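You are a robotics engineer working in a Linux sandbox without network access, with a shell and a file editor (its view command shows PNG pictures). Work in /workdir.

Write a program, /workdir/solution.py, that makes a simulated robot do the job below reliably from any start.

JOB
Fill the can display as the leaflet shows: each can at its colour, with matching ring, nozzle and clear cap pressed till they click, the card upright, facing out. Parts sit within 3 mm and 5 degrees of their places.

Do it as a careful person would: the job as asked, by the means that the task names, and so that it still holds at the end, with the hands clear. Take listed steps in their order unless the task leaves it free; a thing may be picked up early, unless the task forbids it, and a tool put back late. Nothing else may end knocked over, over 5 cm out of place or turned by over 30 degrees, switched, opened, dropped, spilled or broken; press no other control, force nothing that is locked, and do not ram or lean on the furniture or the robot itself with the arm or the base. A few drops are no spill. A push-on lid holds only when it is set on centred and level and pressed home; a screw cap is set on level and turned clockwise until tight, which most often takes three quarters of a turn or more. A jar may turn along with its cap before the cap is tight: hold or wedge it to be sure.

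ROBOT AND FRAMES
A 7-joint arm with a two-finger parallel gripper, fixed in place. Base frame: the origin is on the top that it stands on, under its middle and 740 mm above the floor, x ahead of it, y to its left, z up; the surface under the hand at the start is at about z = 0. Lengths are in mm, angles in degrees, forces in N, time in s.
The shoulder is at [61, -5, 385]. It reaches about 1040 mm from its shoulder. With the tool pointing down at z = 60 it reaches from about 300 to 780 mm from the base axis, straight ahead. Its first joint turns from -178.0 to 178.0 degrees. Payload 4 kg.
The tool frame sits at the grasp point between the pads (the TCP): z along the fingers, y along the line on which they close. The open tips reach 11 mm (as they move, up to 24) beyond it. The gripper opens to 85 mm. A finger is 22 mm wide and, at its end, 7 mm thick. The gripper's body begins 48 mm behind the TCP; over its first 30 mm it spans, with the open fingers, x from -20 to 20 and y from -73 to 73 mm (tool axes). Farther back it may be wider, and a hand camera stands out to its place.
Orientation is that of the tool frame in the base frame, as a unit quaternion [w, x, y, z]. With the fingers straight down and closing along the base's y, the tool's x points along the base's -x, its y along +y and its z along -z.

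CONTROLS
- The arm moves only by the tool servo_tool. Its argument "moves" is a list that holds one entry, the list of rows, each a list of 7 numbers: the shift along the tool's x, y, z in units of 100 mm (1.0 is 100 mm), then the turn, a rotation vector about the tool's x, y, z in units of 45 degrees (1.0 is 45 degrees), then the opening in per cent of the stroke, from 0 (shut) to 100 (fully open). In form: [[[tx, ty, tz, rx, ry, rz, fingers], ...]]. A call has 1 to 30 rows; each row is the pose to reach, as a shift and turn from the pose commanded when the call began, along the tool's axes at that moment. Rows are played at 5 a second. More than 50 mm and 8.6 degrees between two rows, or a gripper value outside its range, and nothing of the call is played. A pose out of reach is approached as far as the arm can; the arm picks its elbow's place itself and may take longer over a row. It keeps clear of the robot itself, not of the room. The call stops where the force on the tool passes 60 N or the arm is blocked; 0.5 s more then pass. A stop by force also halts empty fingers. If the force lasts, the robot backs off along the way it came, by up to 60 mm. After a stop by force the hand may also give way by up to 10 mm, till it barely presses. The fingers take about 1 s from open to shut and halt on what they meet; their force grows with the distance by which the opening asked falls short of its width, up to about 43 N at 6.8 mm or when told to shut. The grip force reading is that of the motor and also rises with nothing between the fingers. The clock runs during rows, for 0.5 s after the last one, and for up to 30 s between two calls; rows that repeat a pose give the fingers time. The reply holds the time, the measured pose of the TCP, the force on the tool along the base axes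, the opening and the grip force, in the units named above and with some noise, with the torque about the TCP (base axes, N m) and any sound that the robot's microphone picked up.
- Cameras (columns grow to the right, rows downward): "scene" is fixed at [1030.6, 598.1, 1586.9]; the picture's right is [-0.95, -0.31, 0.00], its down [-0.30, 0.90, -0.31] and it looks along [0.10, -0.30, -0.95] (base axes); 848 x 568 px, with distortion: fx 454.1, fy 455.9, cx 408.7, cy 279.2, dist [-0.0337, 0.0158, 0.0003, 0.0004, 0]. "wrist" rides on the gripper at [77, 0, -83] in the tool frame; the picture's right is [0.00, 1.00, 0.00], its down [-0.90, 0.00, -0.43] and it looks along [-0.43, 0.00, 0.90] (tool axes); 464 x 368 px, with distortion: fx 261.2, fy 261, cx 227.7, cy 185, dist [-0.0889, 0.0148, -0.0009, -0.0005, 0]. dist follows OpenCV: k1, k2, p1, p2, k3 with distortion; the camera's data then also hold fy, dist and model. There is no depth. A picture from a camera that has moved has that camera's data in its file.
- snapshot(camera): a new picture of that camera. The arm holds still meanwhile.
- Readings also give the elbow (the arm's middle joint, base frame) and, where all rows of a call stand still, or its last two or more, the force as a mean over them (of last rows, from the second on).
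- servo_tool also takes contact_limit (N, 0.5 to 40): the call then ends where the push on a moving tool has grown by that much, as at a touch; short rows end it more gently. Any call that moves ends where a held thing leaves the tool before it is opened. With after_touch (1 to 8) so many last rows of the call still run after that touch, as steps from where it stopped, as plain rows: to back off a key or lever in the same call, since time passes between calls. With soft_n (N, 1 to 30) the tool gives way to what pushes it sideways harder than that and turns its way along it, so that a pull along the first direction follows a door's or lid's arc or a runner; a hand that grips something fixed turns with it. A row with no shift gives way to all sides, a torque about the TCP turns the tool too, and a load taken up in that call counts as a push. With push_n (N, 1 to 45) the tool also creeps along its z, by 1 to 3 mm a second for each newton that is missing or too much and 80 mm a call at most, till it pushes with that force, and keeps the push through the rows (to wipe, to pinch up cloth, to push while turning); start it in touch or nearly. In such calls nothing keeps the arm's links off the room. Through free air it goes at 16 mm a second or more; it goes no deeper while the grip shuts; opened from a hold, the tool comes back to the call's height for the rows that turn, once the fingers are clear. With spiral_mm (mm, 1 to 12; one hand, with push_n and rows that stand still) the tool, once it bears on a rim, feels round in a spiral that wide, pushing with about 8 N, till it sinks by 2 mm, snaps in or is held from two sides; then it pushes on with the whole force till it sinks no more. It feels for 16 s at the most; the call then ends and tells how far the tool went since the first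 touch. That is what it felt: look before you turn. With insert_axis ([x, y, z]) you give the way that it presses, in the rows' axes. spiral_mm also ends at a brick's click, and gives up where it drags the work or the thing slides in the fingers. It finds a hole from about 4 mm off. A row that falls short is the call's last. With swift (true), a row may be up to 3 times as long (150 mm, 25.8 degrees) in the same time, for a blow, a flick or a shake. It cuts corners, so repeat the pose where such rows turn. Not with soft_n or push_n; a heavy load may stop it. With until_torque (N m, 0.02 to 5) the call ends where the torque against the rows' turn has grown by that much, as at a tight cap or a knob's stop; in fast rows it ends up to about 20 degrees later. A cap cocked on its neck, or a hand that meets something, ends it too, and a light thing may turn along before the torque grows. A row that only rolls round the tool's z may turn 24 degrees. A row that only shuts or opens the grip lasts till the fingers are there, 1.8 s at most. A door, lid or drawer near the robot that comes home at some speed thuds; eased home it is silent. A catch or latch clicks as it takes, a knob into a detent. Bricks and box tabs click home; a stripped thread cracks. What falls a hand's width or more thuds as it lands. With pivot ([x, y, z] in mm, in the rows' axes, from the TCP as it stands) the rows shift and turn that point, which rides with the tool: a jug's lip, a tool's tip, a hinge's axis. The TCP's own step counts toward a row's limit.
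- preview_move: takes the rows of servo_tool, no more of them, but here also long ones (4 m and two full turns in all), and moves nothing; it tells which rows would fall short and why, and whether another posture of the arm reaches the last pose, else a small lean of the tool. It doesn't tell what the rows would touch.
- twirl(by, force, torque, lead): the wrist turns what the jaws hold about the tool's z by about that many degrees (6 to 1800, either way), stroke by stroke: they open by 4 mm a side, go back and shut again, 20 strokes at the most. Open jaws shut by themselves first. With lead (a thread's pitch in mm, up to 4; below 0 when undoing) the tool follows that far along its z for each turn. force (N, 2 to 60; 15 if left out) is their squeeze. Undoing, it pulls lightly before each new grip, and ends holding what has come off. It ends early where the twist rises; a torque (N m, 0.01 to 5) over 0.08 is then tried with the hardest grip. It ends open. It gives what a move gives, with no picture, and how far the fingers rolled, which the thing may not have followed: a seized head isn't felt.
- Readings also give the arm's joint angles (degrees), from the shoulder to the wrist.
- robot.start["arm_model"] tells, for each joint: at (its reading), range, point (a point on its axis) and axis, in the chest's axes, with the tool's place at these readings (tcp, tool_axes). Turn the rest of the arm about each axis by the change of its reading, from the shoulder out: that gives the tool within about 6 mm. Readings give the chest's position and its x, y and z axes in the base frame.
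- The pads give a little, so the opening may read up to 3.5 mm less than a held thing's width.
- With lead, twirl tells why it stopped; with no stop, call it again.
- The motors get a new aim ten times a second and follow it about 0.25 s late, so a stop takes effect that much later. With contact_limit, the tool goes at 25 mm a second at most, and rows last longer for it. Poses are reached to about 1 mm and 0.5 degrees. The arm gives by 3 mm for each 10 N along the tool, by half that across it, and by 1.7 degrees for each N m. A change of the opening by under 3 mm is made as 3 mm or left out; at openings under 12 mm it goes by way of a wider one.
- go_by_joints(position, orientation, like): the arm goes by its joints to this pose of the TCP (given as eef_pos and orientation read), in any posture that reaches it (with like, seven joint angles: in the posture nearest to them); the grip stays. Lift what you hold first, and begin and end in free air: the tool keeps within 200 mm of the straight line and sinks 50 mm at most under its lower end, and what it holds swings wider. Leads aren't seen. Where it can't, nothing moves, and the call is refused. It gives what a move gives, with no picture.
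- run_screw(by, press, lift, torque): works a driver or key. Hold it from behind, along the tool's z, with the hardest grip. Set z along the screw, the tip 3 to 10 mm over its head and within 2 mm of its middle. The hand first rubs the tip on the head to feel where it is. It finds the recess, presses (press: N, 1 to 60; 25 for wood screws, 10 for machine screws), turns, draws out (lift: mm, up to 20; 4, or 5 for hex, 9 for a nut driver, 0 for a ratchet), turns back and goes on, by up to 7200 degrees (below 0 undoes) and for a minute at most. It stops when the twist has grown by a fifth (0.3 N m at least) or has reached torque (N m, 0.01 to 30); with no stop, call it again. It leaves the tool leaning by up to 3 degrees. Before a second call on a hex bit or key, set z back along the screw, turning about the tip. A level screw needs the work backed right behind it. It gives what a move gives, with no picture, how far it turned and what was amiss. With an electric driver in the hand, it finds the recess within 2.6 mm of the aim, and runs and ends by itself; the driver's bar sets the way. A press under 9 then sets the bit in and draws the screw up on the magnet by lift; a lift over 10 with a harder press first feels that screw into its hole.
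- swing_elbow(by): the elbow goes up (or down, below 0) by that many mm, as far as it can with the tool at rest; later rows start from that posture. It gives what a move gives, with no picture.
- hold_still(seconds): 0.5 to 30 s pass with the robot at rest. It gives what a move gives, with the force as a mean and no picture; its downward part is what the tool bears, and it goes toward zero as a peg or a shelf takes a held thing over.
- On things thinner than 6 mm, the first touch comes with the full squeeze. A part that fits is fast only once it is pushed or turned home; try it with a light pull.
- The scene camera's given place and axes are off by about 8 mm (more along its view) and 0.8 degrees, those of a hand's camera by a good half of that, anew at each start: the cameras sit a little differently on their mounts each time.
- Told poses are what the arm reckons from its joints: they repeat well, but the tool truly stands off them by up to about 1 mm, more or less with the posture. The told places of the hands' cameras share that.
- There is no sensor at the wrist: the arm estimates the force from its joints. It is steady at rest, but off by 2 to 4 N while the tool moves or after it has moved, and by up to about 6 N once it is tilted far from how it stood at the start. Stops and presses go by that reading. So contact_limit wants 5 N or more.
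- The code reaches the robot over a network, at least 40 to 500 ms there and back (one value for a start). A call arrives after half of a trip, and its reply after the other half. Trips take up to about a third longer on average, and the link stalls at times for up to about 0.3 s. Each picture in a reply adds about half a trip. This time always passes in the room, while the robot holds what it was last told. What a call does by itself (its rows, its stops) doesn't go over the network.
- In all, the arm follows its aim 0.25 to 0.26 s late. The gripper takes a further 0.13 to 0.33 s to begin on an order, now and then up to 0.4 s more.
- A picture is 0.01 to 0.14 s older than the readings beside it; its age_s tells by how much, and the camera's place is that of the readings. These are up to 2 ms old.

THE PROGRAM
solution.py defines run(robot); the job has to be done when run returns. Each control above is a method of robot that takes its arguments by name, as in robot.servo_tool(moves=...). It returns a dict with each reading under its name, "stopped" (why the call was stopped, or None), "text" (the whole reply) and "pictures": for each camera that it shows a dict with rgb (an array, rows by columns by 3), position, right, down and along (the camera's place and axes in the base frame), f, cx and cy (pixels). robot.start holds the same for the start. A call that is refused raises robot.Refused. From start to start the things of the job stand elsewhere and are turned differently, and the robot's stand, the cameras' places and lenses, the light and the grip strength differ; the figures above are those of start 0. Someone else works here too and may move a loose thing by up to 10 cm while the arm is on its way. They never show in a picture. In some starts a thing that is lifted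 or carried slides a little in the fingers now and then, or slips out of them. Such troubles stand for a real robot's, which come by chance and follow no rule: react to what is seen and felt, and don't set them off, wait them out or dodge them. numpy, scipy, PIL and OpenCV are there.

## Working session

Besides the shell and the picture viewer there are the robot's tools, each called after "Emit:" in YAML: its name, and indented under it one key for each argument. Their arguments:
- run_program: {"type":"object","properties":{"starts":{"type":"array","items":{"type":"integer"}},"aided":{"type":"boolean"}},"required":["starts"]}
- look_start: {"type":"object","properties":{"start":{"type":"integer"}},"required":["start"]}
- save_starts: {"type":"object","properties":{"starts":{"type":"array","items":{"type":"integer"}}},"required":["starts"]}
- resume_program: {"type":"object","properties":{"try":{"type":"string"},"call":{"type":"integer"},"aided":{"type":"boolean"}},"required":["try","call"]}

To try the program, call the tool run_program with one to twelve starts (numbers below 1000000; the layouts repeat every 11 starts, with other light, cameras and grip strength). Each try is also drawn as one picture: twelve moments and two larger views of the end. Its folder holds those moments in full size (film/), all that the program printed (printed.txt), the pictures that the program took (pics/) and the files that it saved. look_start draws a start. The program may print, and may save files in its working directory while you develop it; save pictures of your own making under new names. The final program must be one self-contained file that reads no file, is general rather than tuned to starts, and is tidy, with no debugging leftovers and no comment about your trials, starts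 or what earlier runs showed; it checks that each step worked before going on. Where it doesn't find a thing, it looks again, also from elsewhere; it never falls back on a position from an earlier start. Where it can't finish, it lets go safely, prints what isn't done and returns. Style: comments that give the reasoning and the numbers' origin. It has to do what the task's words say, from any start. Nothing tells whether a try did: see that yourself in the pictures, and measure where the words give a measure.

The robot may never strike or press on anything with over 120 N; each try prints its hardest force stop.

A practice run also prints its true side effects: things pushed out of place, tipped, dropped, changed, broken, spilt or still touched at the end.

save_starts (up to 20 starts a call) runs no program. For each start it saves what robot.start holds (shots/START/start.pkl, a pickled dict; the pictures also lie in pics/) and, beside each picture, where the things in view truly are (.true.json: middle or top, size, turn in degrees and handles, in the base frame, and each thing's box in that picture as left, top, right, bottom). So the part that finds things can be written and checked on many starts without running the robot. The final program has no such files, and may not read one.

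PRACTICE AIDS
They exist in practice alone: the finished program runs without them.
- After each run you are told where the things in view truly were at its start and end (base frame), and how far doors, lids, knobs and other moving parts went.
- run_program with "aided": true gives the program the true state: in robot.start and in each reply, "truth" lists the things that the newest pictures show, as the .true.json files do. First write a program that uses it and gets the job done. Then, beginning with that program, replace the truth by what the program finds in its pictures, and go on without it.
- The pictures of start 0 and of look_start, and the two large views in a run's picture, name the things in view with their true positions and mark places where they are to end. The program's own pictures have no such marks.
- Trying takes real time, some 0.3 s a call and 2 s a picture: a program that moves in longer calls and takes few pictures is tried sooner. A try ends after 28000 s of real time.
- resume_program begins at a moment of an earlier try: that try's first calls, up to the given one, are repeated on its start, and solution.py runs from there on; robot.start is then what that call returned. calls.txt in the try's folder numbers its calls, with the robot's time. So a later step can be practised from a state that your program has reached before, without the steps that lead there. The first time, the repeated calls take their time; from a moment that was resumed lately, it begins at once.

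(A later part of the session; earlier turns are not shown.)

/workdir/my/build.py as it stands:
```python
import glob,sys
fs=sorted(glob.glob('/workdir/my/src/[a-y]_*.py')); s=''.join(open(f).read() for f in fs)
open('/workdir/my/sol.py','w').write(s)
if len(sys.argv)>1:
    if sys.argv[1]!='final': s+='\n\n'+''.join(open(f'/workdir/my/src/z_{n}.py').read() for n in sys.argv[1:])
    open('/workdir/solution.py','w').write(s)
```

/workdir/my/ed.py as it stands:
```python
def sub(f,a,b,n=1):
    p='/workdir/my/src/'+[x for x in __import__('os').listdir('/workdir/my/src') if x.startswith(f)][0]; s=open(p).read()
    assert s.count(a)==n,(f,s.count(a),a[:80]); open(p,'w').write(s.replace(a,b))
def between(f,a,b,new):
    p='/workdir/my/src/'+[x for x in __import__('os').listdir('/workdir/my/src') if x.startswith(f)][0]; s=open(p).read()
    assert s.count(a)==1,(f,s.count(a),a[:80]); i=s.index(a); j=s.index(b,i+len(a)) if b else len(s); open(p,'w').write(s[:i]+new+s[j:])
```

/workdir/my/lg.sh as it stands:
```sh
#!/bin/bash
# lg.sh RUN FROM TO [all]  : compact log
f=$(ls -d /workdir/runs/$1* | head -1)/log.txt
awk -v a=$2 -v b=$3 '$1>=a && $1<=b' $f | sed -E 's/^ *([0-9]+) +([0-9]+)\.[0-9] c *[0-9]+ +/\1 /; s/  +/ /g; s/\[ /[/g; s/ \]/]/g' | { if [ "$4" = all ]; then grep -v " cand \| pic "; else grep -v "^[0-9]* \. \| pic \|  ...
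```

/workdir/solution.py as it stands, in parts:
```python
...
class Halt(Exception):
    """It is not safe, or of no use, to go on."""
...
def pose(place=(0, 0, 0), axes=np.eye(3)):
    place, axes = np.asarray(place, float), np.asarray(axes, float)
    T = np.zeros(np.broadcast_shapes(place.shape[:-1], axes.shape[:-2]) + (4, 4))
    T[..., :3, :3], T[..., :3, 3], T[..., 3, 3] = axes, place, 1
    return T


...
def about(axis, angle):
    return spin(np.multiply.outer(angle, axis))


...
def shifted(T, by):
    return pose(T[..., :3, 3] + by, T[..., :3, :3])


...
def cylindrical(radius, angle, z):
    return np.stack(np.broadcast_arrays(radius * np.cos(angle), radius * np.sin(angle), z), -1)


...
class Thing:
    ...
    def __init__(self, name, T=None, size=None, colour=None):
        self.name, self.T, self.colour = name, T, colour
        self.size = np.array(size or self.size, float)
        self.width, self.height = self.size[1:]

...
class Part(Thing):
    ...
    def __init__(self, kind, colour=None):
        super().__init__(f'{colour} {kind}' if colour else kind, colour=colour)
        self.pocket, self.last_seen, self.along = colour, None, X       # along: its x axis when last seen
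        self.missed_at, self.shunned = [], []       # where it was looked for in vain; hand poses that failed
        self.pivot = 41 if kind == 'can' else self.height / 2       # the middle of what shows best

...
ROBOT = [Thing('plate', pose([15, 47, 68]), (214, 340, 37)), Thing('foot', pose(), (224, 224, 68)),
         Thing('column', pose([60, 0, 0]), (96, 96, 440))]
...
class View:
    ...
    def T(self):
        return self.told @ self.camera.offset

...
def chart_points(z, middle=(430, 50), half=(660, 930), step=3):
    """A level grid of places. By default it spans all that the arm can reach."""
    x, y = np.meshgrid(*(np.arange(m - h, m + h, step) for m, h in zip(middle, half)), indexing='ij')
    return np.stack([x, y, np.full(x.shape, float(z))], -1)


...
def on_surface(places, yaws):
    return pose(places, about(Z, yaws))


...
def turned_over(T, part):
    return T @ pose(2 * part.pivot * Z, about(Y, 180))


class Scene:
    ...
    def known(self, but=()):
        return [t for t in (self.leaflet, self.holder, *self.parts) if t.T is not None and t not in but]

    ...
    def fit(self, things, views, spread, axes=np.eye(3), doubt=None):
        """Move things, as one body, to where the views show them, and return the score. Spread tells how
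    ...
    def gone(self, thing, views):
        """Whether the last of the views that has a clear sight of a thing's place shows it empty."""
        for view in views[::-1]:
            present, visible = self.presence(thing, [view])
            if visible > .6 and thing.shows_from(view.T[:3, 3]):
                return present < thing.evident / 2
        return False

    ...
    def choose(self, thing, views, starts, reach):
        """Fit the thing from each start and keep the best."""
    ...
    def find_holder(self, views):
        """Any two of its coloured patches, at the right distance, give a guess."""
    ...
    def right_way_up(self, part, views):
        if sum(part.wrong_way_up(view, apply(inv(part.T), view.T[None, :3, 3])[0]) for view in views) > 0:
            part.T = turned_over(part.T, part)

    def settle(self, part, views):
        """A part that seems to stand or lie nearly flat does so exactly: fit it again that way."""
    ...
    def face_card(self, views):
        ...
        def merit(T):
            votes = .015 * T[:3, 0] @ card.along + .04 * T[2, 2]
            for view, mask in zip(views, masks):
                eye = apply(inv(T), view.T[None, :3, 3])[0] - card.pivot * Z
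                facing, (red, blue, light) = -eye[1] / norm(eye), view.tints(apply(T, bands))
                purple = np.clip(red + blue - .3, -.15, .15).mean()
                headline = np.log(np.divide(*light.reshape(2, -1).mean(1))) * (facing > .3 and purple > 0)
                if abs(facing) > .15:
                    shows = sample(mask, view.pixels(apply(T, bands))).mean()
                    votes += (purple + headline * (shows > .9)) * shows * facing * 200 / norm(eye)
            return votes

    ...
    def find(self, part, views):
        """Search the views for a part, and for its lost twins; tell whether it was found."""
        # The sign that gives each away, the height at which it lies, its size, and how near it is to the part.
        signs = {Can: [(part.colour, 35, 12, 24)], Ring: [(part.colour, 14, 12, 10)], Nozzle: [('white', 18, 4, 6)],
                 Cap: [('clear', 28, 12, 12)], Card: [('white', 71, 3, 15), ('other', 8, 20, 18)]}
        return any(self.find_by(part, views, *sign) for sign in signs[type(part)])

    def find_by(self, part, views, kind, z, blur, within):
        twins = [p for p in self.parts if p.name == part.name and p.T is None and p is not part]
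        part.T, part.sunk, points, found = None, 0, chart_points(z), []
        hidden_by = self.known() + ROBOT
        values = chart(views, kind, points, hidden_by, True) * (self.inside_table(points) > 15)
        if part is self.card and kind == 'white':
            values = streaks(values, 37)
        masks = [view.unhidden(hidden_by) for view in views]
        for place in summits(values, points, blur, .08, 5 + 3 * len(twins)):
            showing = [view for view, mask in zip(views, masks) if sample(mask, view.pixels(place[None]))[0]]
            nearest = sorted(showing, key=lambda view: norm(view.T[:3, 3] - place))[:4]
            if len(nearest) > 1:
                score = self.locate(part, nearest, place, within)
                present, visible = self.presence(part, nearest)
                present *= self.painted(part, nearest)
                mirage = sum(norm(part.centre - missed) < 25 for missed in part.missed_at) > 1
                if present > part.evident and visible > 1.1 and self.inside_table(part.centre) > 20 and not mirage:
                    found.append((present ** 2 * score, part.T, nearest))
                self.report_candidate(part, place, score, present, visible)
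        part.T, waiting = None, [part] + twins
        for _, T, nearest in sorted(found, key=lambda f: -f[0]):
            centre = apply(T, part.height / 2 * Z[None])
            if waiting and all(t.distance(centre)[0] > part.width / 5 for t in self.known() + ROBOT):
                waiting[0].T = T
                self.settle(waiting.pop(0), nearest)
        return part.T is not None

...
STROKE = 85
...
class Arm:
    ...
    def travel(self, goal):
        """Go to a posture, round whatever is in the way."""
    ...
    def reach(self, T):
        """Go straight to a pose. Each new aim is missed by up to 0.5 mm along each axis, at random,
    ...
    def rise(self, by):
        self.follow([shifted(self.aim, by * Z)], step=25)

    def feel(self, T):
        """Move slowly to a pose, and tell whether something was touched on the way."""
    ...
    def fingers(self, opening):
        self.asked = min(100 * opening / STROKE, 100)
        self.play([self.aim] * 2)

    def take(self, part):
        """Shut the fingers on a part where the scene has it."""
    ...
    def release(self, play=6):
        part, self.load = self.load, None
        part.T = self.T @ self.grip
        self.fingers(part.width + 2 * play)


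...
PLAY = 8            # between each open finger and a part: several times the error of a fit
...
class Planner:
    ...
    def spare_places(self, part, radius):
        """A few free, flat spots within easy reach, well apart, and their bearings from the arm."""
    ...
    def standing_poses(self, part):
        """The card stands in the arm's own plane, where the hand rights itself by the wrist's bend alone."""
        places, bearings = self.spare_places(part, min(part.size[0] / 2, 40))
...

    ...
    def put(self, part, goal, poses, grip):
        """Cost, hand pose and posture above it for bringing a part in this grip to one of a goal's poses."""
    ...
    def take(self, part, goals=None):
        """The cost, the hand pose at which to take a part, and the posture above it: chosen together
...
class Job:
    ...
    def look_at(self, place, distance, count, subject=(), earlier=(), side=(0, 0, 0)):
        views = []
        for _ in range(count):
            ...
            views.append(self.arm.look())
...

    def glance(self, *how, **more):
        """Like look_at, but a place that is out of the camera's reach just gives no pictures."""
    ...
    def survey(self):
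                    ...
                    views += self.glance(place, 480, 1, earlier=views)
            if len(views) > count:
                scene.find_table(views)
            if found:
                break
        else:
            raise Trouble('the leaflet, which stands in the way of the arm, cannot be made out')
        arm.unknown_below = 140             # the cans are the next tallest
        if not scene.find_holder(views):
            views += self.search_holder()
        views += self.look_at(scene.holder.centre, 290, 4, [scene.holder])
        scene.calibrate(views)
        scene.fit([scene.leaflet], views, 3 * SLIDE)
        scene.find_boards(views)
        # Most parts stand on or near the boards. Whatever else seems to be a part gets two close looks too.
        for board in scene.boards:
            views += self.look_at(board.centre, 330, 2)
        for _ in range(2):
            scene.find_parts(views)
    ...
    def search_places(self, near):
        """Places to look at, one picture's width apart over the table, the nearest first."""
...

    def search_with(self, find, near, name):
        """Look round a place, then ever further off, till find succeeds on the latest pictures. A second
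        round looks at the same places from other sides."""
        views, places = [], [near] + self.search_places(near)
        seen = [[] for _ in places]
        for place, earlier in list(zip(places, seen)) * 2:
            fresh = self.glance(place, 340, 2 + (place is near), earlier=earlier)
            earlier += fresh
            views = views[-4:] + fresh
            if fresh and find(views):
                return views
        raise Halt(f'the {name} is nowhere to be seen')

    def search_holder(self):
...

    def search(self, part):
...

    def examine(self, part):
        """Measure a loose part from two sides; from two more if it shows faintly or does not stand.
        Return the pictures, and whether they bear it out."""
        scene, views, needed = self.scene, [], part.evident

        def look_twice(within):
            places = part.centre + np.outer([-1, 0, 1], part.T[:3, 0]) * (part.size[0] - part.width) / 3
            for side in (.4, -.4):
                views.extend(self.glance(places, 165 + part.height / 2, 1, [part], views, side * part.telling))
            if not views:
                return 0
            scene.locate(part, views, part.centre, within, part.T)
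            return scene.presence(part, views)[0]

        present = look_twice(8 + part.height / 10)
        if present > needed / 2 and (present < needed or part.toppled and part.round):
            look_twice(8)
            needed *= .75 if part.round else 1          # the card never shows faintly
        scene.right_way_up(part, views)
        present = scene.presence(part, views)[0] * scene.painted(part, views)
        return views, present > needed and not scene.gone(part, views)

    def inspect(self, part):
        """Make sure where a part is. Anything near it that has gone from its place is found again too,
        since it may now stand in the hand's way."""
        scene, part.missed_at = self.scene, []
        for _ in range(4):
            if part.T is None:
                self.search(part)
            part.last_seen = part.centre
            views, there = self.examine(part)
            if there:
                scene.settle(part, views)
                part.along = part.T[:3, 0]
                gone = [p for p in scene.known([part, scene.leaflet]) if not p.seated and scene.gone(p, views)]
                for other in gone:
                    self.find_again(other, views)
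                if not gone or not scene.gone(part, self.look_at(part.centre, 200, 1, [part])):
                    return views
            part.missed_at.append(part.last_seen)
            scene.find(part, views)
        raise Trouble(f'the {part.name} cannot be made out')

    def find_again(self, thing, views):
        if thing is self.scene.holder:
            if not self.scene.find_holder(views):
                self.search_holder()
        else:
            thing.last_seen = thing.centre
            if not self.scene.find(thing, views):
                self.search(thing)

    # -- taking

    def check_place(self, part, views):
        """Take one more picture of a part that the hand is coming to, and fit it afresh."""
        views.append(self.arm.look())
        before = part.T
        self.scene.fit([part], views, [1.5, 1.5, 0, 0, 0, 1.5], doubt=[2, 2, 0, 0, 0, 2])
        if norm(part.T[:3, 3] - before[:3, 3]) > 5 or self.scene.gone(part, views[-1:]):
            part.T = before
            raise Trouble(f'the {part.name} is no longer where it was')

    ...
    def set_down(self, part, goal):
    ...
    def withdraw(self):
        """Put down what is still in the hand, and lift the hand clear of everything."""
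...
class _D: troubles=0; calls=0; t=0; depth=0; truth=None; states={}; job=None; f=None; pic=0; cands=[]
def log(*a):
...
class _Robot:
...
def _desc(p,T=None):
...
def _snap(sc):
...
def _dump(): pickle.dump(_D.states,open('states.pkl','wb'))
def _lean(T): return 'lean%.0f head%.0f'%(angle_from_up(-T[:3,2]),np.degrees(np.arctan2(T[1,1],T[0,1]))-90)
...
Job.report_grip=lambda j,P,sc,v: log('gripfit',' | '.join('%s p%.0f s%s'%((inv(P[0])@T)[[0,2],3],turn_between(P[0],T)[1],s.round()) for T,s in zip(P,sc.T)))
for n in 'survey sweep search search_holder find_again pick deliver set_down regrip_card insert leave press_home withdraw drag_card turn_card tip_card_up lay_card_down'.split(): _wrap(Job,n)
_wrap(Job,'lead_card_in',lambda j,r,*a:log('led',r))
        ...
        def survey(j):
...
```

```bash
cd /workdir/my; cp -r src src_036; cat > e31.py <<'E'
from ed import *
# card facing
sub('e_','''                purple = np.clip(red + blue - .3, -.15, .15).mean()
''','''                purple = np.clip(np.quantile(red + blue, .8) - .35, -.15, .15)      # the slot may hide much of it
''')
# search
between('h_','    def search_with(self, find, near, name):','    def examine(self, part):','''    def search(self, thing):
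        """Look round the place where a thing was last, then ever further off, till the latest pictures
        show it. Further rounds look from other sides, and give places where it was missed another chance."""
        scene = self.scene
        near = np.array([520., 0, 0]) if thing.last_seen is None else thing.last_seen
        for side in cylindrical(.1, np.radians([0, 135, 270]), 0):
            views = []
            for place in [near] + self.search_places(near):
                fresh = self.glance(place, 340, 2 + (place is near), side=side)
                views = views[-4:] + fresh
                if fresh and scene.find(thing, views):
                    return views
            thing.missed_at = []
        raise Halt(f'the {thing.name} is nowhere to be seen')

    def has_left(self, part, views):
        """Whether a part's place looks empty. Shade can feign that, so it is believed once for each place."""
        if any(norm(part.centre - place) < 5 for place in part.alarms) or not self.scene.gone(part, views):
            return False
        part.alarms.append(part.centre)
        return True

''')
sub('h_','''        if not scene.find_holder(views):
            views += self.search_holder()
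''','''        if not scene.find(scene.holder, views):
            views += self.search(scene.holder)
''')
sub('h_','''        return views, present > needed and not scene.gone(part, views)
''','''        return views, present > needed and not self.has_left(part, views)
''')
sub('h_','''        scene.right_way_up(part, views)
        present = scene.presence''','''        scene.right_way_up(part, views)
        present = scene.presence''')
sub('h_','''                if not gone or not scene.gone(part, self.look_at(part.centre, 200, 1, [part])):''','''                if not gone or not self.has_left(part, self.look_at(part.centre, 200, 1, [part])):''')
between('h_','    def find_again(self, thing, views):','    # -- taking','''    def find_again(self, thing, views):
        thing.last_seen = thing.centre
        if not self.scene.find(thing, views):
            self.search(thing)

''')
sub('h_','''> 5 or self.scene.gone(part, views[-1:]):
            part.T = before
''','''> 5 or self.has_left(part, views[-1:]):
            part.T = before
''')
sub('e_','''        """Search the views for a part, and for its lost twins; tell whether it was found."""
''','''        """Search the views for the holder, or for a part and its lost twins; tell whether it was found."""
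        if part is self.holder:
            return self.find_holder(views)
        part.T, part.sunk = None, 0
''')
sub('e_','''        return any(self.find_by(part, views, *sign) for sign in signs[type(part)])''','''        return len(views) > 1 and any(self.find_by(part, views, *sign) for sign in signs[type(part)])''')
sub('e_','''        part.T, part.sunk, points, found = None, 0, chart_points(z), []
        hidden_by = self.known() + ROBOT
''','''        points, hidden_by, found = chart_points(z), self.known() + ROBOT, []
''')
sub('b_','''        self.name, self.T, self.colour = name, T, colour
''','''        self.name, self.T, self.colour, self.last_seen = name, T, colour, None
''')
sub('b_','''        self.pocket, self.last_seen, self.along = colour, None, X       # along: its x axis when last seen
        self.missed_at, self.shunned = [], []       # where it was looked for in vain; hand poses that failed
''','''        self.pocket, self.along = colour, X         # along: its x axis when it was last seen
        # Where it was looked for in vain, where it seemed to have gone from, and hand poses that failed at it.
        self.missed_at, self.alarms, self.shunned = [], [], []
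''')
sub('z_debug',"search search_holder find_again","search find_again")
E
python e31.py
cat > src/z_exp3.py <<'E'

def _fill(j):
    j.survey(); sc,arm,pl=j.scene,j.arm,j.planner
    def look(p):
        arm.fingers(STROKE); views=[]
        side=p.telling
        for s in (.4,-.4): views+=j.glance(p.centre,165+p.height/2,1,[p],views,s*side)
        if not p.lying: views+=j.glance(p.centre,165+p.height/2,1,[p],views)
        else: views+=j.glance(p.centre,165+p.height/2,2,[p],views)
        sc.choose(p,views,[p.T],5); sc.settle(p,views); sc.fit([p],views[:1],[.01]*6)
        log('DATA',p.name,'|',[v.n for v in views],'|',p.T.round(4).tolist(),'|',_desc(p))
    def move(p,goal):
        cost,tool,above=pl.take(p,[(goal,0)])
        if tool is None: log('no plan'); return False
        log('plan',cost,_lean(tool))
        arm.fingers(p.width+2*PLAY); arm.travel(above); arm.reach(shifted(tool,12*Z)); arm.feel(tool); arm.reach(tool); arm.take(p); arm.rise(90)
        cost,tool,above=pl.put(p,goal,goal(p),arm.grip); log('put',cost,_lean(tool))
        g=tool@arm.grip; arm.travel(above); j.set_down(p,g); return True
    def inverted(p): return turned_over(pl.standing_poses(p),p)
    def lying(p):
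        places, bearings = pl.spare_places(p, 25)
        poses = on_surface(places + p.width / 2 * Z, bearings + np.arange(0, 360, 90)).reshape(-1, 4, 4)@ pose(-p.height / 2 * X, about(Y, 90))
        return np.vstack([poses, poses @ pose(axes=about(Z, 180))])
    for kind in (Ring,Cap):
        ps=[p for p in sc.parts if isinstance(p,kind) and p.T is not None]
        for i,p in enumerate(ps[:3]):
            try:
                j.inspect(p); look(p)
                if not move(p,lying): continue
                look(p)
                if i>0 and move(p,inverted): look(p)
            except Trouble as e:
                if arm.load: j.withdraw()
    _dump(); pickle.dump(dict(_snap(j.scene),asked=j.arm.asked),open('ck_%d.pkl'%_D.calls,'wb'))
Job.fill=_fill
Job.withdraw=lambda j:(j.arm.load and j.arm.release())
E
python build.py debug exp3; python -c "import ast;ast.parse(open('/workdir/solution.py').read())"; grep -n "last_seen" src/*.py | cut -c1-150
```

```text
src/b_things.py:53:        self.name, self.T, self.colour, self.last_seen = name, T, colour, None
src/f_arm.py:36:            part.last_seen, part.along = self.T[:3, 3] * [1, 1, 0], (self.T @ self.grip)[:3, 0]
src/h_job.py:110:        near = np.array([520., 0, 0]) if thing.last_seen is None else thing.last_seen
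src/h_job.py:157:            part.last_seen = part.centre
src/h_job.py:167:            part.missed_at.append(part.last_seen)
src/h_job.py:172:        thing.last_seen = thing.centre
src/h_job.py:309:        card.last_seen, card.T = (card.centre + 40 * away) * [1, 1, 0], None
src/h_job.py:506:            part.last_seen, part.T = part.centre * [1, 1, 0], None
```

Emit:
run_program:
  starts: [56,57,58,59,60,61,62,63]
  aided: true

```text
start 56: the program ran to its end; ended at 815 s after 382 calls; force stops 0; side effects: none; picture: runs/037_start56/film.png
truly, at the start (base frame, mm): can display holder middle [682.0, 90.0, 15.0], turned 124.0 degrees; red pocket can middle [806.0, -217.0, 71.0], turned -42.0 degrees; yellow pocket can middle [874.0, -147.0, 71.0], turned -116.0 degrees; green pocket can middle [656.0, -76.0, 22.0], turned -136.0 degrees; blue pocket can middle [787.0, -94.0, 71.0], turned -129.0 degrees; display card middle [909.0, -89.0, 41.0], turned 135.0 degrees; red colour ring middle [506.0, 250.0, 14.0], turned 57.0 degrees; spray nozzle middle [526.0, 330.0, 16.0], turned 135.0 degrees; clear overcap middle [467.0, 406.0, 28.0], turned 160.0 degrees; yellow colour ring middle [415.0, 88.0, 14.0], turned 93.0 degrees; spray nozzle middle [471.0, 276.0, 16.0], turned 135.0 degrees; clear overcap middle [407.0, 346.0, 28.0], turned -92.0 degrees; green colour ring middle [571.0, 285.0, 14.0], turned 135.0 degrees; spray nozzle middle [417.0, 222.0, 16.0], turned 135.0 degrees; clear overcap middle [298.0, 317.0, 20.0], turned -173.0 degrees; blue colour ring middle [455.0, 196.0, 14.0], turned -60.0 degrees
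truly, at the end (base frame, mm): can display holder middle [682.0, 90.0, 15.0], turned 124.0 degrees; red pocket can middle [806.0, -217.0, 71.0], turned -42.0 degrees; yellow pocket can middle [874.0, -147.0, 71.0], turned -116.0 degrees; green pocket can middle [656.0, -76.0, 22.0], turned -136.0 degrees; blue pocket can middle [787.0, -94.0, 71.0], turned -129.0 degrees; display card middle [909.0, -89.0, 41.0], turned 135.0 degrees; red colour ring middle [534.0, 41.0, 20.0], turned 5.0 degrees; spray nozzle middle [526.0, 330.0, 16.0], turned 135.0 degrees; clear overcap middle [632.0, -178.0, 23.0], turned -107.0 degrees; spray nozzle middle [471.0, 276.0, 16.0], turned 135.0 degrees; clear overcap middle [407.0, 346.0, 28.0], turned -92.0 degrees; green colour ring middle [551.0, -61.0, 6.0], turned -163.0 degrees; spray nozzle middle [417.0, 222.0, 16.0], turned 135.0 degrees; blue colour ring middle [455.0, 196.0, 14.0], turned -60.0 degrees; spray nozzle middle [362.0, 167.0, 16.0], turned 135.0 degrees; clear overcap middle [270.0, 400.0, 20.0], turned 29.0 degrees
Not done: red can, yellow can, green can, blue can, red ring, yellow ring, green ring, blue ring, nozzle, nozzle, nozzle, nozzle, cap, cap, cap, cap, card.

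start 57: the program ran to its end; ended at 117 s after 41 calls; force stops 0; side effects: none; picture: runs/037_start57/film.png
truly, at the start (base frame, mm): can display holder middle [656.0, 69.0, 15.0], turned 23.0 degrees; red pocket can middle [778.0, -256.0, 71.0], turned 157.0 degrees; yellow pocket can middle [881.0, -172.0, 71.0], turned -45.0 degrees; green pocket can middle [743.0, -153.0, 71.0], turned -139.0 degrees; blue pocket can middle [787.0, -73.0, 71.0], turned -101.0 degrees; display card middle [898.0, -73.0, 41.0], turned 131.0 degrees; red colour ring middle [568.0, 200.0, 6.0], turned 72.0 degrees; spray nozzle middle [526.0, 331.0, 16.0], turned 135.0 degrees; clear overcap middle [453.0, 411.0, 28.0], turned 47.0 degrees; yellow colour ring middle [438.0, 87.0, 11.0], turned -14.0 degrees; spray nozzle middle [458.0, 235.0, 16.0], turned -43.0 degrees; clear overcap middle [356.0, 372.0, 20.0], turned 61.0 degrees; green colour ring middle [595.0, 267.0, 14.0], turned -142.0 degrees; spray nozzle middle [417.0, 222.0, 16.0], turned 135.0 degrees; clear overcap middle [244.0, 238.0, 23.0], turned 69.0 degrees; blue colour ring middle [479.0, 148.0, 14.0], turned 142.0 degrees
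truly, at the end (base frame, mm): can display holder middle [656.0, 69.0, 15.0], turned 23.0 degrees; red pocket can middle [778.0, -256.0, 71.0], turned 157.0 degrees; yellow pocket can middle [881.0, -172.0, 71.0], turned -45.0 degrees; green pocket can middle [743.0, -153.0, 71.0], turned -139.0 degrees; blue pocket can middle [787.0, -73.0, 71.0], turned -101.0 degrees; display card middle [898.0, -73.0, 41.0], turned 131.0 degrees; red colour ring middle [568.0, 200.0, 6.0], turned 72.0 degrees; spray nozzle middle [526.0, 331.0, 16.0], turned 135.0 degrees; clear overcap middle [453.0, 411.0, 28.0], turned 47.0 degrees; yellow colour ring middle [438.0, 87.0, 11.0], turned -14.0 degrees; spray nozzle middle [458.0, 235.0, 16.0], turned -43.0 degrees; clear overcap middle [356.0, 372.0, 20.0], turned 61.0 degrees; green colour ring middle [595.0, 267.0, 14.0], turned -142.0 degrees; spray nozzle middle [417.0, 222.0, 16.0], turned 135.0 degrees; clear overcap middle [244.0, 238.0, 23.0], turned 69.0 degrees; blue colour ring middle [479.0, 148.0, 14.0], turned 142.0 degrees
Stopped: the arm ran into something.
Not done: red can, yellow can, green can, blue can, red ring, yellow ring, green ring, blue ring, nozzle, nozzle, nozzle, nozzle, cap, cap, cap, cap, card.

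start 58: the program ran to its end; ended at 731 s after 341 calls; force stops 0; side effects: none; picture: runs/037_start58/film.png
truly, at the start (base frame, mm): can display holder middle [517.0, 191.0, 15.0], turned 173.0 degrees; red pocket can middle [699.0, -147.0, 71.0], turned 173.0 degrees; yellow pocket can middle [775.0, -70.0, 71.0], turned 113.0 degrees; green pocket can middle [616.0, -49.0, 71.0], turned -137.0 degrees; blue pocket can middle [664.0, 2.0, 71.0], turned 79.0 degrees; display card middle [768.0, 36.0, 41.0], turned 133.0 degrees; red colour ring middle [375.0, 372.0, 14.0], turned 135.0 degrees; spray nozzle middle [384.0, 472.0, 16.0], turned 135.0 degrees; clear overcap middle [173.0, 462.0, 20.0], turned -32.0 degrees; yellow colour ring middle [266.0, 263.0, 14.0], turned 135.0 degrees; spray nozzle middle [322.0, 449.0, 16.0], turned -38.0 degrees; clear overcap middle [278.0, 470.0, 28.0], turned 135.0 degrees; green colour ring middle [449.0, 453.0, 14.0], turned -109.0 degrees; spray nozzle middle [270.0, 353.0, 16.0], turned 67.0 degrees; clear overcap middle [314.0, 530.0, 28.0], turned -164.0 degrees; blue colour ring middle [321.0, 318.0, 14.0], turned 135.0 degrees
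truly, at the end (base frame, mm): 
Not done: red can, yellow can, green can, blue can, red ring, yellow ring, green ring, blue ring, nozzle, nozzle, nozzle, nozzle, cap, cap, cap, cap, card.

start 59: the program ran to its end; ended at 572 s after 282 calls; force stops 0; side effects: none; picture: runs/037_start59/film.png
truly, at the start (base frame, mm): can display holder middle [557.0, 91.0, 15.0], turned 141.0 degrees; red pocket can middle [763.0, -201.0, 71.0], turned 144.0 degrees; yellow pocket can middle [820.0, -102.0, 71.0], turned -136.0 degrees; green pocket can middle [684.0, -85.0, 71.0], turned 131.0 degrees; blue pocket can middle [761.0, -42.0, 71.0], turned -136.0 degrees; display card middle [851.0, -12.0, 41.0], turned 134.0 degrees; red colour ring middle [456.0, 267.0, 14.0], turned -95.0 degrees; spray nozzle middle [380.0, 405.0, 16.0], turned -117.0 degrees; clear overcap middle [322.0, 421.0, 28.0], turned -65.0 degrees; yellow colour ring middle [337.0, 193.0, 14.0], turned 135.0 degrees; spray nozzle middle [365.0, 342.0, 16.0], turned 5.0 degrees; clear overcap middle [351.0, 505.0, 20.0], turned -123.0 degrees; green colour ring middle [525.0, 340.0, 14.0], turned 41.0 degrees; spray nozzle middle [352.0, 280.0, 16.0], turned -172.0 degrees; clear overcap middle [204.0, 359.0, 20.0], turned 63.0 degrees; blue colour ring middle [390.0, 237.0, 14.0], turned -129.0 degrees
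truly, at the end (base frame, mm): can display holder middle [557.0, 91.0, 15.0], turned 141.0 degrees; red pocket can middle [763.0, -201.0, 71.0], turned 144.0 degrees; yellow pocket can middle [820.0, -102.0, 71.0], turned -136.0 degrees; green pocket can middle [684.0, -85.0, 71.0], turned 131.0 degrees; blue pocket can middle [761.0, -42.0, 71.0], turned -136.0 degrees; display card middle [851.0, -12.0, 41.0], turned 134.0 degrees; red colour ring middle [638.0, 261.0, 6.0], turned -111.0 degrees; spray nozzle middle [380.0, 405.0, 16.0], turned -117.0 degrees; clear overcap middle [448.0, 346.0, 28.0], turned -61.0 degrees; yellow colour ring middle [609.0, 244.0, 20.0], turned 114.0 degrees; spray nozzle middle [365.0, 342.0, 16.0], turned 5.0 degrees; clear overcap middle [351.0, 505.0, 20.0], turned -123.0 degrees; green colour ring middle [251.0, 547.0, 20.0], turned -21.0 degrees; spray nozzle middle [352.0, 280.0, 16.0], turned -172.0 degrees; spray nozzle middle [233.0, 288.0, 16.0], turned -66.0 degrees; clear overcap middle [628.0, -183.0, 23.0], turned -108.0 degrees
Not done: red can, yellow can, green can, blue can, red ring, yellow ring, green ring, blue ring, nozzle, nozzle, nozzle, nozzle, cap, cap, cap, cap, card.

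start 60: the simulator could not run this start; take another

start 61: the program ran to its end; ended at 590 s after 268 calls; force stops 0; side effects: cd cap0 on the floor; can display leaflet is still touched; picture: runs/037_start61/film.png
truly, at the start (base frame, mm): can display holder middle [362.0, 320.0, 15.0], turned -172.0 degrees; red pocket can middle [254.0, 0.0, 71.0], turned -35.0 degrees; yellow pocket can middle [356.0, 13.0, 71.0], turned 172.0 degrees; green pocket can middle [273.0, 140.0, 71.0], turned -53.0 degrees; blue pocket can middle [353.0, 144.0, 71.0], turned 148.0 degrees; display card middle [446.0, 43.0, 41.0], turned 82.0 degrees; red colour ring middle [401.0, 561.0, 14.0], turned 88.0 degrees; spray nozzle middle [455.0, 612.0, 16.0], turned 90.0 degrees; clear overcap middle [292.0, 761.0, 20.0], turned -63.0 degrees; yellow colour ring middle [215.0, 527.0, 14.0], turned -49.0 degrees; spray nozzle middle [378.0, 612.0, 16.0], turned 90.0 degrees; clear overcap middle [379.0, 686.0, 28.0], turned 90.0 degrees; green colour ring middle [502.0, 549.0, 11.0], turned 165.0 degrees; spray nozzle middle [301.0, 612.0, 16.0], turned 90.0 degrees; clear overcap middle [452.0, 683.0, 28.0], turned -146.0 degrees; blue colour ring middle [301.0, 548.0, 14.0], turned 90.0 degrees
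truly, at the end (base frame, mm): 
Stopped: the arm ran into something.
Not done: red can, yellow can, green can, blue can, red ring, yellow ring, green ring, blue ring, nozzle, nozzle, nozzle, nozzle, cap, cap, cap, cap, card.

start 62: the program ran to its end; ended at 751 s after 333 calls; force stops 0; side effects: none; picture: runs/037_start62/film.png
truly, at the start (base frame, mm): can display holder middle [384.0, 344.0, 15.0], turned 71.0 degrees; red pocket can middle [281.0, -119.0, 22.0], turned -179.0 degrees; yellow pocket can middle [363.0, -72.0, 63.0], turned 46.0 degrees; green pocket can middle [267.0, 132.0, 71.0], turned 137.0 degrees; blue pocket can middle [392.0, 132.0, 71.0], turned 112.0 degrees; display card middle [441.0, 49.0, 41.0], turned 87.0 degrees; red colour ring middle [364.0, 550.0, 14.0], turned -74.0 degrees; spray nozzle middle [456.0, 612.0, 16.0], turned 90.0 degrees; clear overcap middle [415.0, 759.0, 20.0], turned 4.0 degrees; yellow colour ring middle [225.0, 548.0, 14.0], turned 90.0 degrees; spray nozzle middle [369.0, 617.0, 16.0], turned 145.0 degrees; clear overcap middle [456.0, 693.0, 28.0], turned 5.0 degrees; green colour ring middle [456.0, 548.0, 14.0], turned 90.0 degrees; spray nozzle middle [302.0, 612.0, 16.0], turned 90.0 degrees; clear overcap middle [254.0, 676.0, 28.0], turned -45.0 degrees; blue colour ring middle [302.0, 548.0, 14.0], turned 90.0 degrees
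truly, at the end (base frame, mm): can display holder middle [384.0, 344.0, 15.0], turned 71.0 degrees; red pocket can middle [281.0, -119.0, 22.0], turned -179.0 degrees; yellow pocket can middle [363.0, -72.0, 63.0], turned 46.0 degrees; green pocket can middle [267.0, 132.0, 71.0], turned 137.0 degrees; blue pocket can middle [392.0, 132.0, 71.0], turned 112.0 degrees; display card middle [441.0, 49.0, 41.0], turned 87.0 degrees; red colour ring middle [448.0, -199.0, 20.0], turned -27.0 degrees; spray nozzle middle [456.0, 612.0, 16.0], turned 90.0 degrees; clear overcap middle [250.0, 299.0, 20.0], turned -39.0 degrees; yellow colour ring middle [470.0, -119.0, 19.0], turned -106.0 degrees; spray nozzle middle [369.0, 617.0, 16.0], turned 145.0 degrees; clear overcap middle [470.0, 200.0, 23.0], turned -64.0 degrees; green colour ring middle [490.0, 341.0, 6.0], turned 63.0 degrees; spray nozzle middle [302.0, 612.0, 16.0], turned 90.0 degrees; clear overcap middle [254.0, 676.0, 28.0], turned -45.0 degrees; blue colour ring middle [302.0, 548.0, 14.0], turned 90.0 degrees
Not done: red can, yellow can, green can, blue can, red ring, yellow ring, green ring, blue ring, nozzle, nozzle, nozzle, nozzle, cap, cap, cap, cap, card.

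start 63: the program ran to its end; ended at 702 s after 322 calls; force stops 0; side effects: none; picture: runs/037_start63/film.png
truly, at the start (base frame, mm): can display holder middle [655.0, 55.0, 15.0], turned -112.0 degrees; red pocket can middle [822.0, -254.0, 71.0], turned -3.0 degrees; yellow pocket can middle [878.0, -170.0, 71.0], turned 26.0 degrees; green pocket can middle [719.0, -143.0, 71.0], turned 118.0 degrees; blue pocket can middle [770.0, -80.0, 71.0], turned 101.0 degrees; display card middle [867.0, -50.0, 41.0], turned 144.0 degrees; red colour ring middle [541.0, 241.0, 14.0], turned -13.0 degrees; spray nozzle middle [526.0, 330.0, 16.0], turned 135.0 degrees; clear overcap middle [425.0, 437.0, 20.0], turned 101.0 degrees; yellow colour ring middle [428.0, 76.0, 10.0], turned 149.0 degrees; spray nozzle middle [431.0, 266.0, 16.0], turned -141.0 degrees; clear overcap middle [419.0, 328.0, 28.0], turned 135.0 degrees; green colour ring middle [623.0, 285.0, 11.0], turned -120.0 degrees; spray nozzle middle [448.0, 199.0, 16.0], turned -63.0 degrees; clear overcap middle [251.0, 249.0, 20.0], turned -97.0 degrees; blue colour ring middle [530.0, 139.0, 6.0], turned -53.0 degrees
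truly, at the end (base frame, mm): 
Not done: red can, yellow can, green can, blue can, red ring, yellow ring, green ring, blue ring, nozzle, nozzle, nozzle, nozzle, cap, cap, cap, cap, card.
```

```bash
cd /workdir/my; W=230 ./lg.sh 037_start57 30 45 all; echo; W=230 ./lg.sh 037_start61 205 270 all | grep -v DATA
```

```text
31 . go_by [625.3 196.4 494.9] F [0.6 -0.3 -0.6] op 85.3 g 0.0 q [21 41 -2 30 7 104 129] 
33 . go_by [403.6 -203.6 424.8] F [1.9 -1. 0.3] op 85.3 g 0.1 q [-33 22 -1 77 -2 94 58] 
34 . go_by [119.2 -118. 355.3] F [2.2 -0.2 1.3] op 85.3 g 0.1 q [-80 3 8 123 -10 84 -14] 
36 . go_by [393. -276.8 543.1] F [0.2 -1. -1.] op 85.3 g 0.0 q [-60 5 2 85 -32 80 -100] 
37 . go_by [532. -531.1 355.5] F [0.4 2.1 1.7] op 85.3 g 0.0 q [-61 54 2 39 -33 81 -100] 
38 leaflet [73.3 22.5 34.5 27. 57.2 5.] [1051.7 -376.9]
39 . go_by [716. -60.6 346.3] F [2.1 -0.5 -1.] op 85.3 g 0.2 q [-14 50 0 43 -20 84 -58] 
40 . go_by [548.2 364.7 347.1] F [2.1 -1.3 1.] op 85.3 g 0.0 q [32 47 0 47 -8 88 -16] 
41 . go_by [266.6 540.8 356.6] F [-0.3 -1. -0.2] op 85.3 g 0.1 q [70 45 0 48 2 92 21] the arm was blocked (forearm on something outside); the commanded pose is now the measured one 
41 END

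205 . go_by [456.6 671.8 328.8] F [-0.2 -2.3 -1.4] op 46.0 g 31.2 q [42 64 -1 34 -49 74 86] 
206 . go_by [483.3 -124.1 112.8] F [0.7 -3.7 -1.4] op 46.0 g 31.5 q [-16 68 2 59 -1 92 1] 
206 > set_down cap
207 . servo 5 [483.6 -124. 46.3] F [0.1 -0.7 -1.1] op 46.0 g 31.2 q 
208 . servo 7 T [483.6 -124.1 34.3] F [-0.3 -2.5 0.2] op 46.0 g 31.1 q stopped in row 6: the force on the tool changed by as much as was asked; the commanded pose now lies on the row's line, as far along as the tool got 
209 . servo 2 [483.6 -124.1 34.2] F [-0.2 -2.5 -0.1] op 59.2 g 0.0 q 
210 . servo 4 [483.5 -124. 96.7] F [-1.6 -2.5 -1.1] op 59.2 g 0.0 q 
211 . servo 2 [483.5 -124. 96.7] F [-1.6 -2.6 -1.1] op 85.3 g 0.0 q 
212 . go_by [500.9 -128.5 111.4] F [-0.2 -1.8 -1.] op 85.3 g 0.1 q [-15 64 2 65 -1 84 2] 
214 . go_by [500.5 -129.8 162.8] F [0.2 -1.8 -1.2] op 85.3 g 0.1 q [-15 59 2 64 -1 88 2] 
215 . go_by [459.4 -126.4 116.1] F [3.5 -0.7 -1.5] op 85.3 g 0.0 q [-30 40 0 124 -72 18 -50] 
217 . go_by [473.5 -132.1 116.] F [1. -0.1 -1.7] op 85.3 g 0.1 q [-28 49 1 96 -20 51 -32] 
219 . go_by [479.7 -111. 116.3] F [0. -1.2 -1.9] op 85.3 g 0.1 q [-5 48 0 96 20 50 35] 
220 > inspect cap
221 . go_by [610.7 322. 100.8] F [1.2 0.7 -0.9] op 85.3 g 0.1 q [37 63 -2 62 20 57 79] 
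222 . go_by [281.4 755.9 112.8] F [1.1 -0.2 -1.2] op 85.3 g 0.0 q [79 77 -2 26 18 65 124] 
224 . go_by [298.5 751.2 111.4] F [0. -1.6 -1.9] op 85.3 g 0.0 q [66 79 1 22 -18 68 -120] 
225 = cap [292. 762.6 18.9] t6 y0 nt pres [0.71, 0.82]
226 . servo 2 [298.7 751.3 112.5] F [-0.9 -0.4 -1.2] op 85.3 g 0.0 q 
227 . go_by [298.7 751.3 112.5] F [-1. -0.4 -1.2] op 85.3 g 0.0 q [66 79 1 22 -18 68 -120] 
229 . go_by [281. 756.3 112.6] F [0.9 -1.7 -3.2] op 85.3 g 0.1 q [79 77 -3 27 20 64 124] 
231 . go_by [276.1 735.1 107.4] F [2. -0.6 -1.] op 85.3 g 0.0 q [77 62 -1 69 30 20 137] 
232 plan 3.0271048106276885 lean50 head-105
233 . servo 2 [276.1 735.2 107.] F [1.8 -0.5 -1.3] op 63.2 g 0.0 q 
234 . go_by [289.9 753.3 285.5] F [2.5 -0.4 -1.3] op 63.2 g 0.0 q [71 46 -1 82 -45 3 47] 
235 . go_by [290.2 752.1 85.2] F [0.7 -2.2 0.4] op 63.2 g 0.0 q [71 67 -1 82 7 -19 -3] 
236 . servo 4 [290.3 752.8 47.1] F [-0.1 -1.3 -1.7] op 63.2 g 0.1 q 
237 . servo 6 T [290.4 753. 35.9] F [0.2 -1.1 -0.4] op 63.2 g 0.0 q 
238 . servo 3 [290.4 753.1 36.] F [0.2 -1.1 -0.3] op 63.2 g 0.0 q 
239 . servo 2 [290.3 753.1 36.] F [0.2 -1.1 -0.3] op 46.4 g 31.0 q 
239 took [-21.9 -0. 29.9] pitch 130.0
240 . servo 5 [289.9 752.3 125.4] F [0.5 -1.8 -0.4] op 46.4 g 30.6 q 
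240 put 1.2882931533288982 lean40 head-43
241 . go_by [291.8 751.6 424.6] F [2.2 -2.2 -1.] op 46.4 g 30.4 q [71 37 -2 71 -5 22 8] 
242 . go_by [457.4 451.2 111.] F [0.5 -0.1 -2.] op 46.4 g 31.1 q [67 68 0 60 39 72 51] 
242 > set_down cap
243 . servo 5 [458.1 451.2 44.1] F [0.8 -0.2 -2.7] op 46.4 g 30.5 q 
244 . servo 7 T [458. 451.8 31.8] F [1.5 -1.7 -2.3] op 46.4 g 30.9 q stopped in row 6: the force on the tool changed by as much as was asked; the commanded pose now lies on the row's line, as far along as the tool got 
245 . servo 2 [458. 451.8 31.8] F [1.7 -1.5 -2.5] op 58.4 g 0.1 q 
246 . servo 4 [458.3 451.7 95.9] F [1.5 -1.8 -1.9] op 58.4 g 0.0 q 
247 . servo 2 [458.2 451.6 95.8] F [1.9 -1.3 -1.9] op 85.3 g 0.0 q 
248 . go_by [447.8 463.2 111.7] F [-0.2 0.5 -1.8] op 85.3 g 0.1 q [64 66 -1 59 33 70 54] 
250 . go_by [448.5 463. 231.8] F [3.1 -1.2 -3.8] op 85.3 g 0.1 q [64 57 -2 56 32 81 61] 
251 . go_by [492.7 418.7 111.8] F [-0.2 -2.7 0.7] op 85.3 g 0.3 q [29 64 0 64 -34 66 -56] 
253 . go_by [462.2 438.6 116.9] F [0.6 -0.5 -2.9] op 85.3 g 0.0 q [46 60 0 63 -4 63 -28] 
255 . go_by [466.9 428.2 115.8] F [-0.1 -3.1 -2.3] op 85.3 g 0.0 q [41 49 1 95 -33 22 -116] 
256 plan 3.713264347886208 lean30 head-223
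257 . servo 2 [466.8 428.6 115.8] F [-0.4 -2.7 -1.4] op 62.4 g 0.1 q 
258 . go_by [474.6 440.4 90.8] F [-0.5 -1.4 -2.] op 62.4 g 0.0 q [32 66 -1 64 -32 63 -57] 
259 . servo 4 [474.5 441.4 49.1] F [0.3 -0.3 -1.5] op 62.4 g 0.0 q 
260 . servo 6 T [475. 441.3 37.1] F [0.7 -0.6 -1.] op 62.4 g 0.0 q 
261 . servo 3 [475. 441.4 37.3] F [0.6 -0.6 -0.9] op 62.4 g 0.0 q 
262 . servo 2 [475. 441.3 37.2] F [0.4 -0.8 -0.9] op 46.0 g 31.5 q 
262 took [21.2 0. 3.9] pitch -59.9
263 . servo 5 [474.8 440.5 127.2] F [-1. -2. -0.5] op 46.0 g 31.6 q 
263 put 2.7406717635930486 lean60 head-208
264 REFUSED go_by_joints it found no way there; nothing moved
265 . servo 12 [576.7 660.5 112.4] F [-0.4 0.8 -0.7] op 46.0 g 31.5 q 
266 REFUSED go_by_joints it found no way there; nothing moved
267 . servo 15 [553.3 574.7 144.4] F [2.4 1. -4.8] op 46.0 g 31.2 q stopped in row 10: the arm was blocked (forearm on something outside); the commanded pose is now the measured one 
268 . servo 2 [553.4 574.7 144.7] F [3.2 0.2 -0.8] op 58.0 g 0.1 q thud, thud
268 END
```

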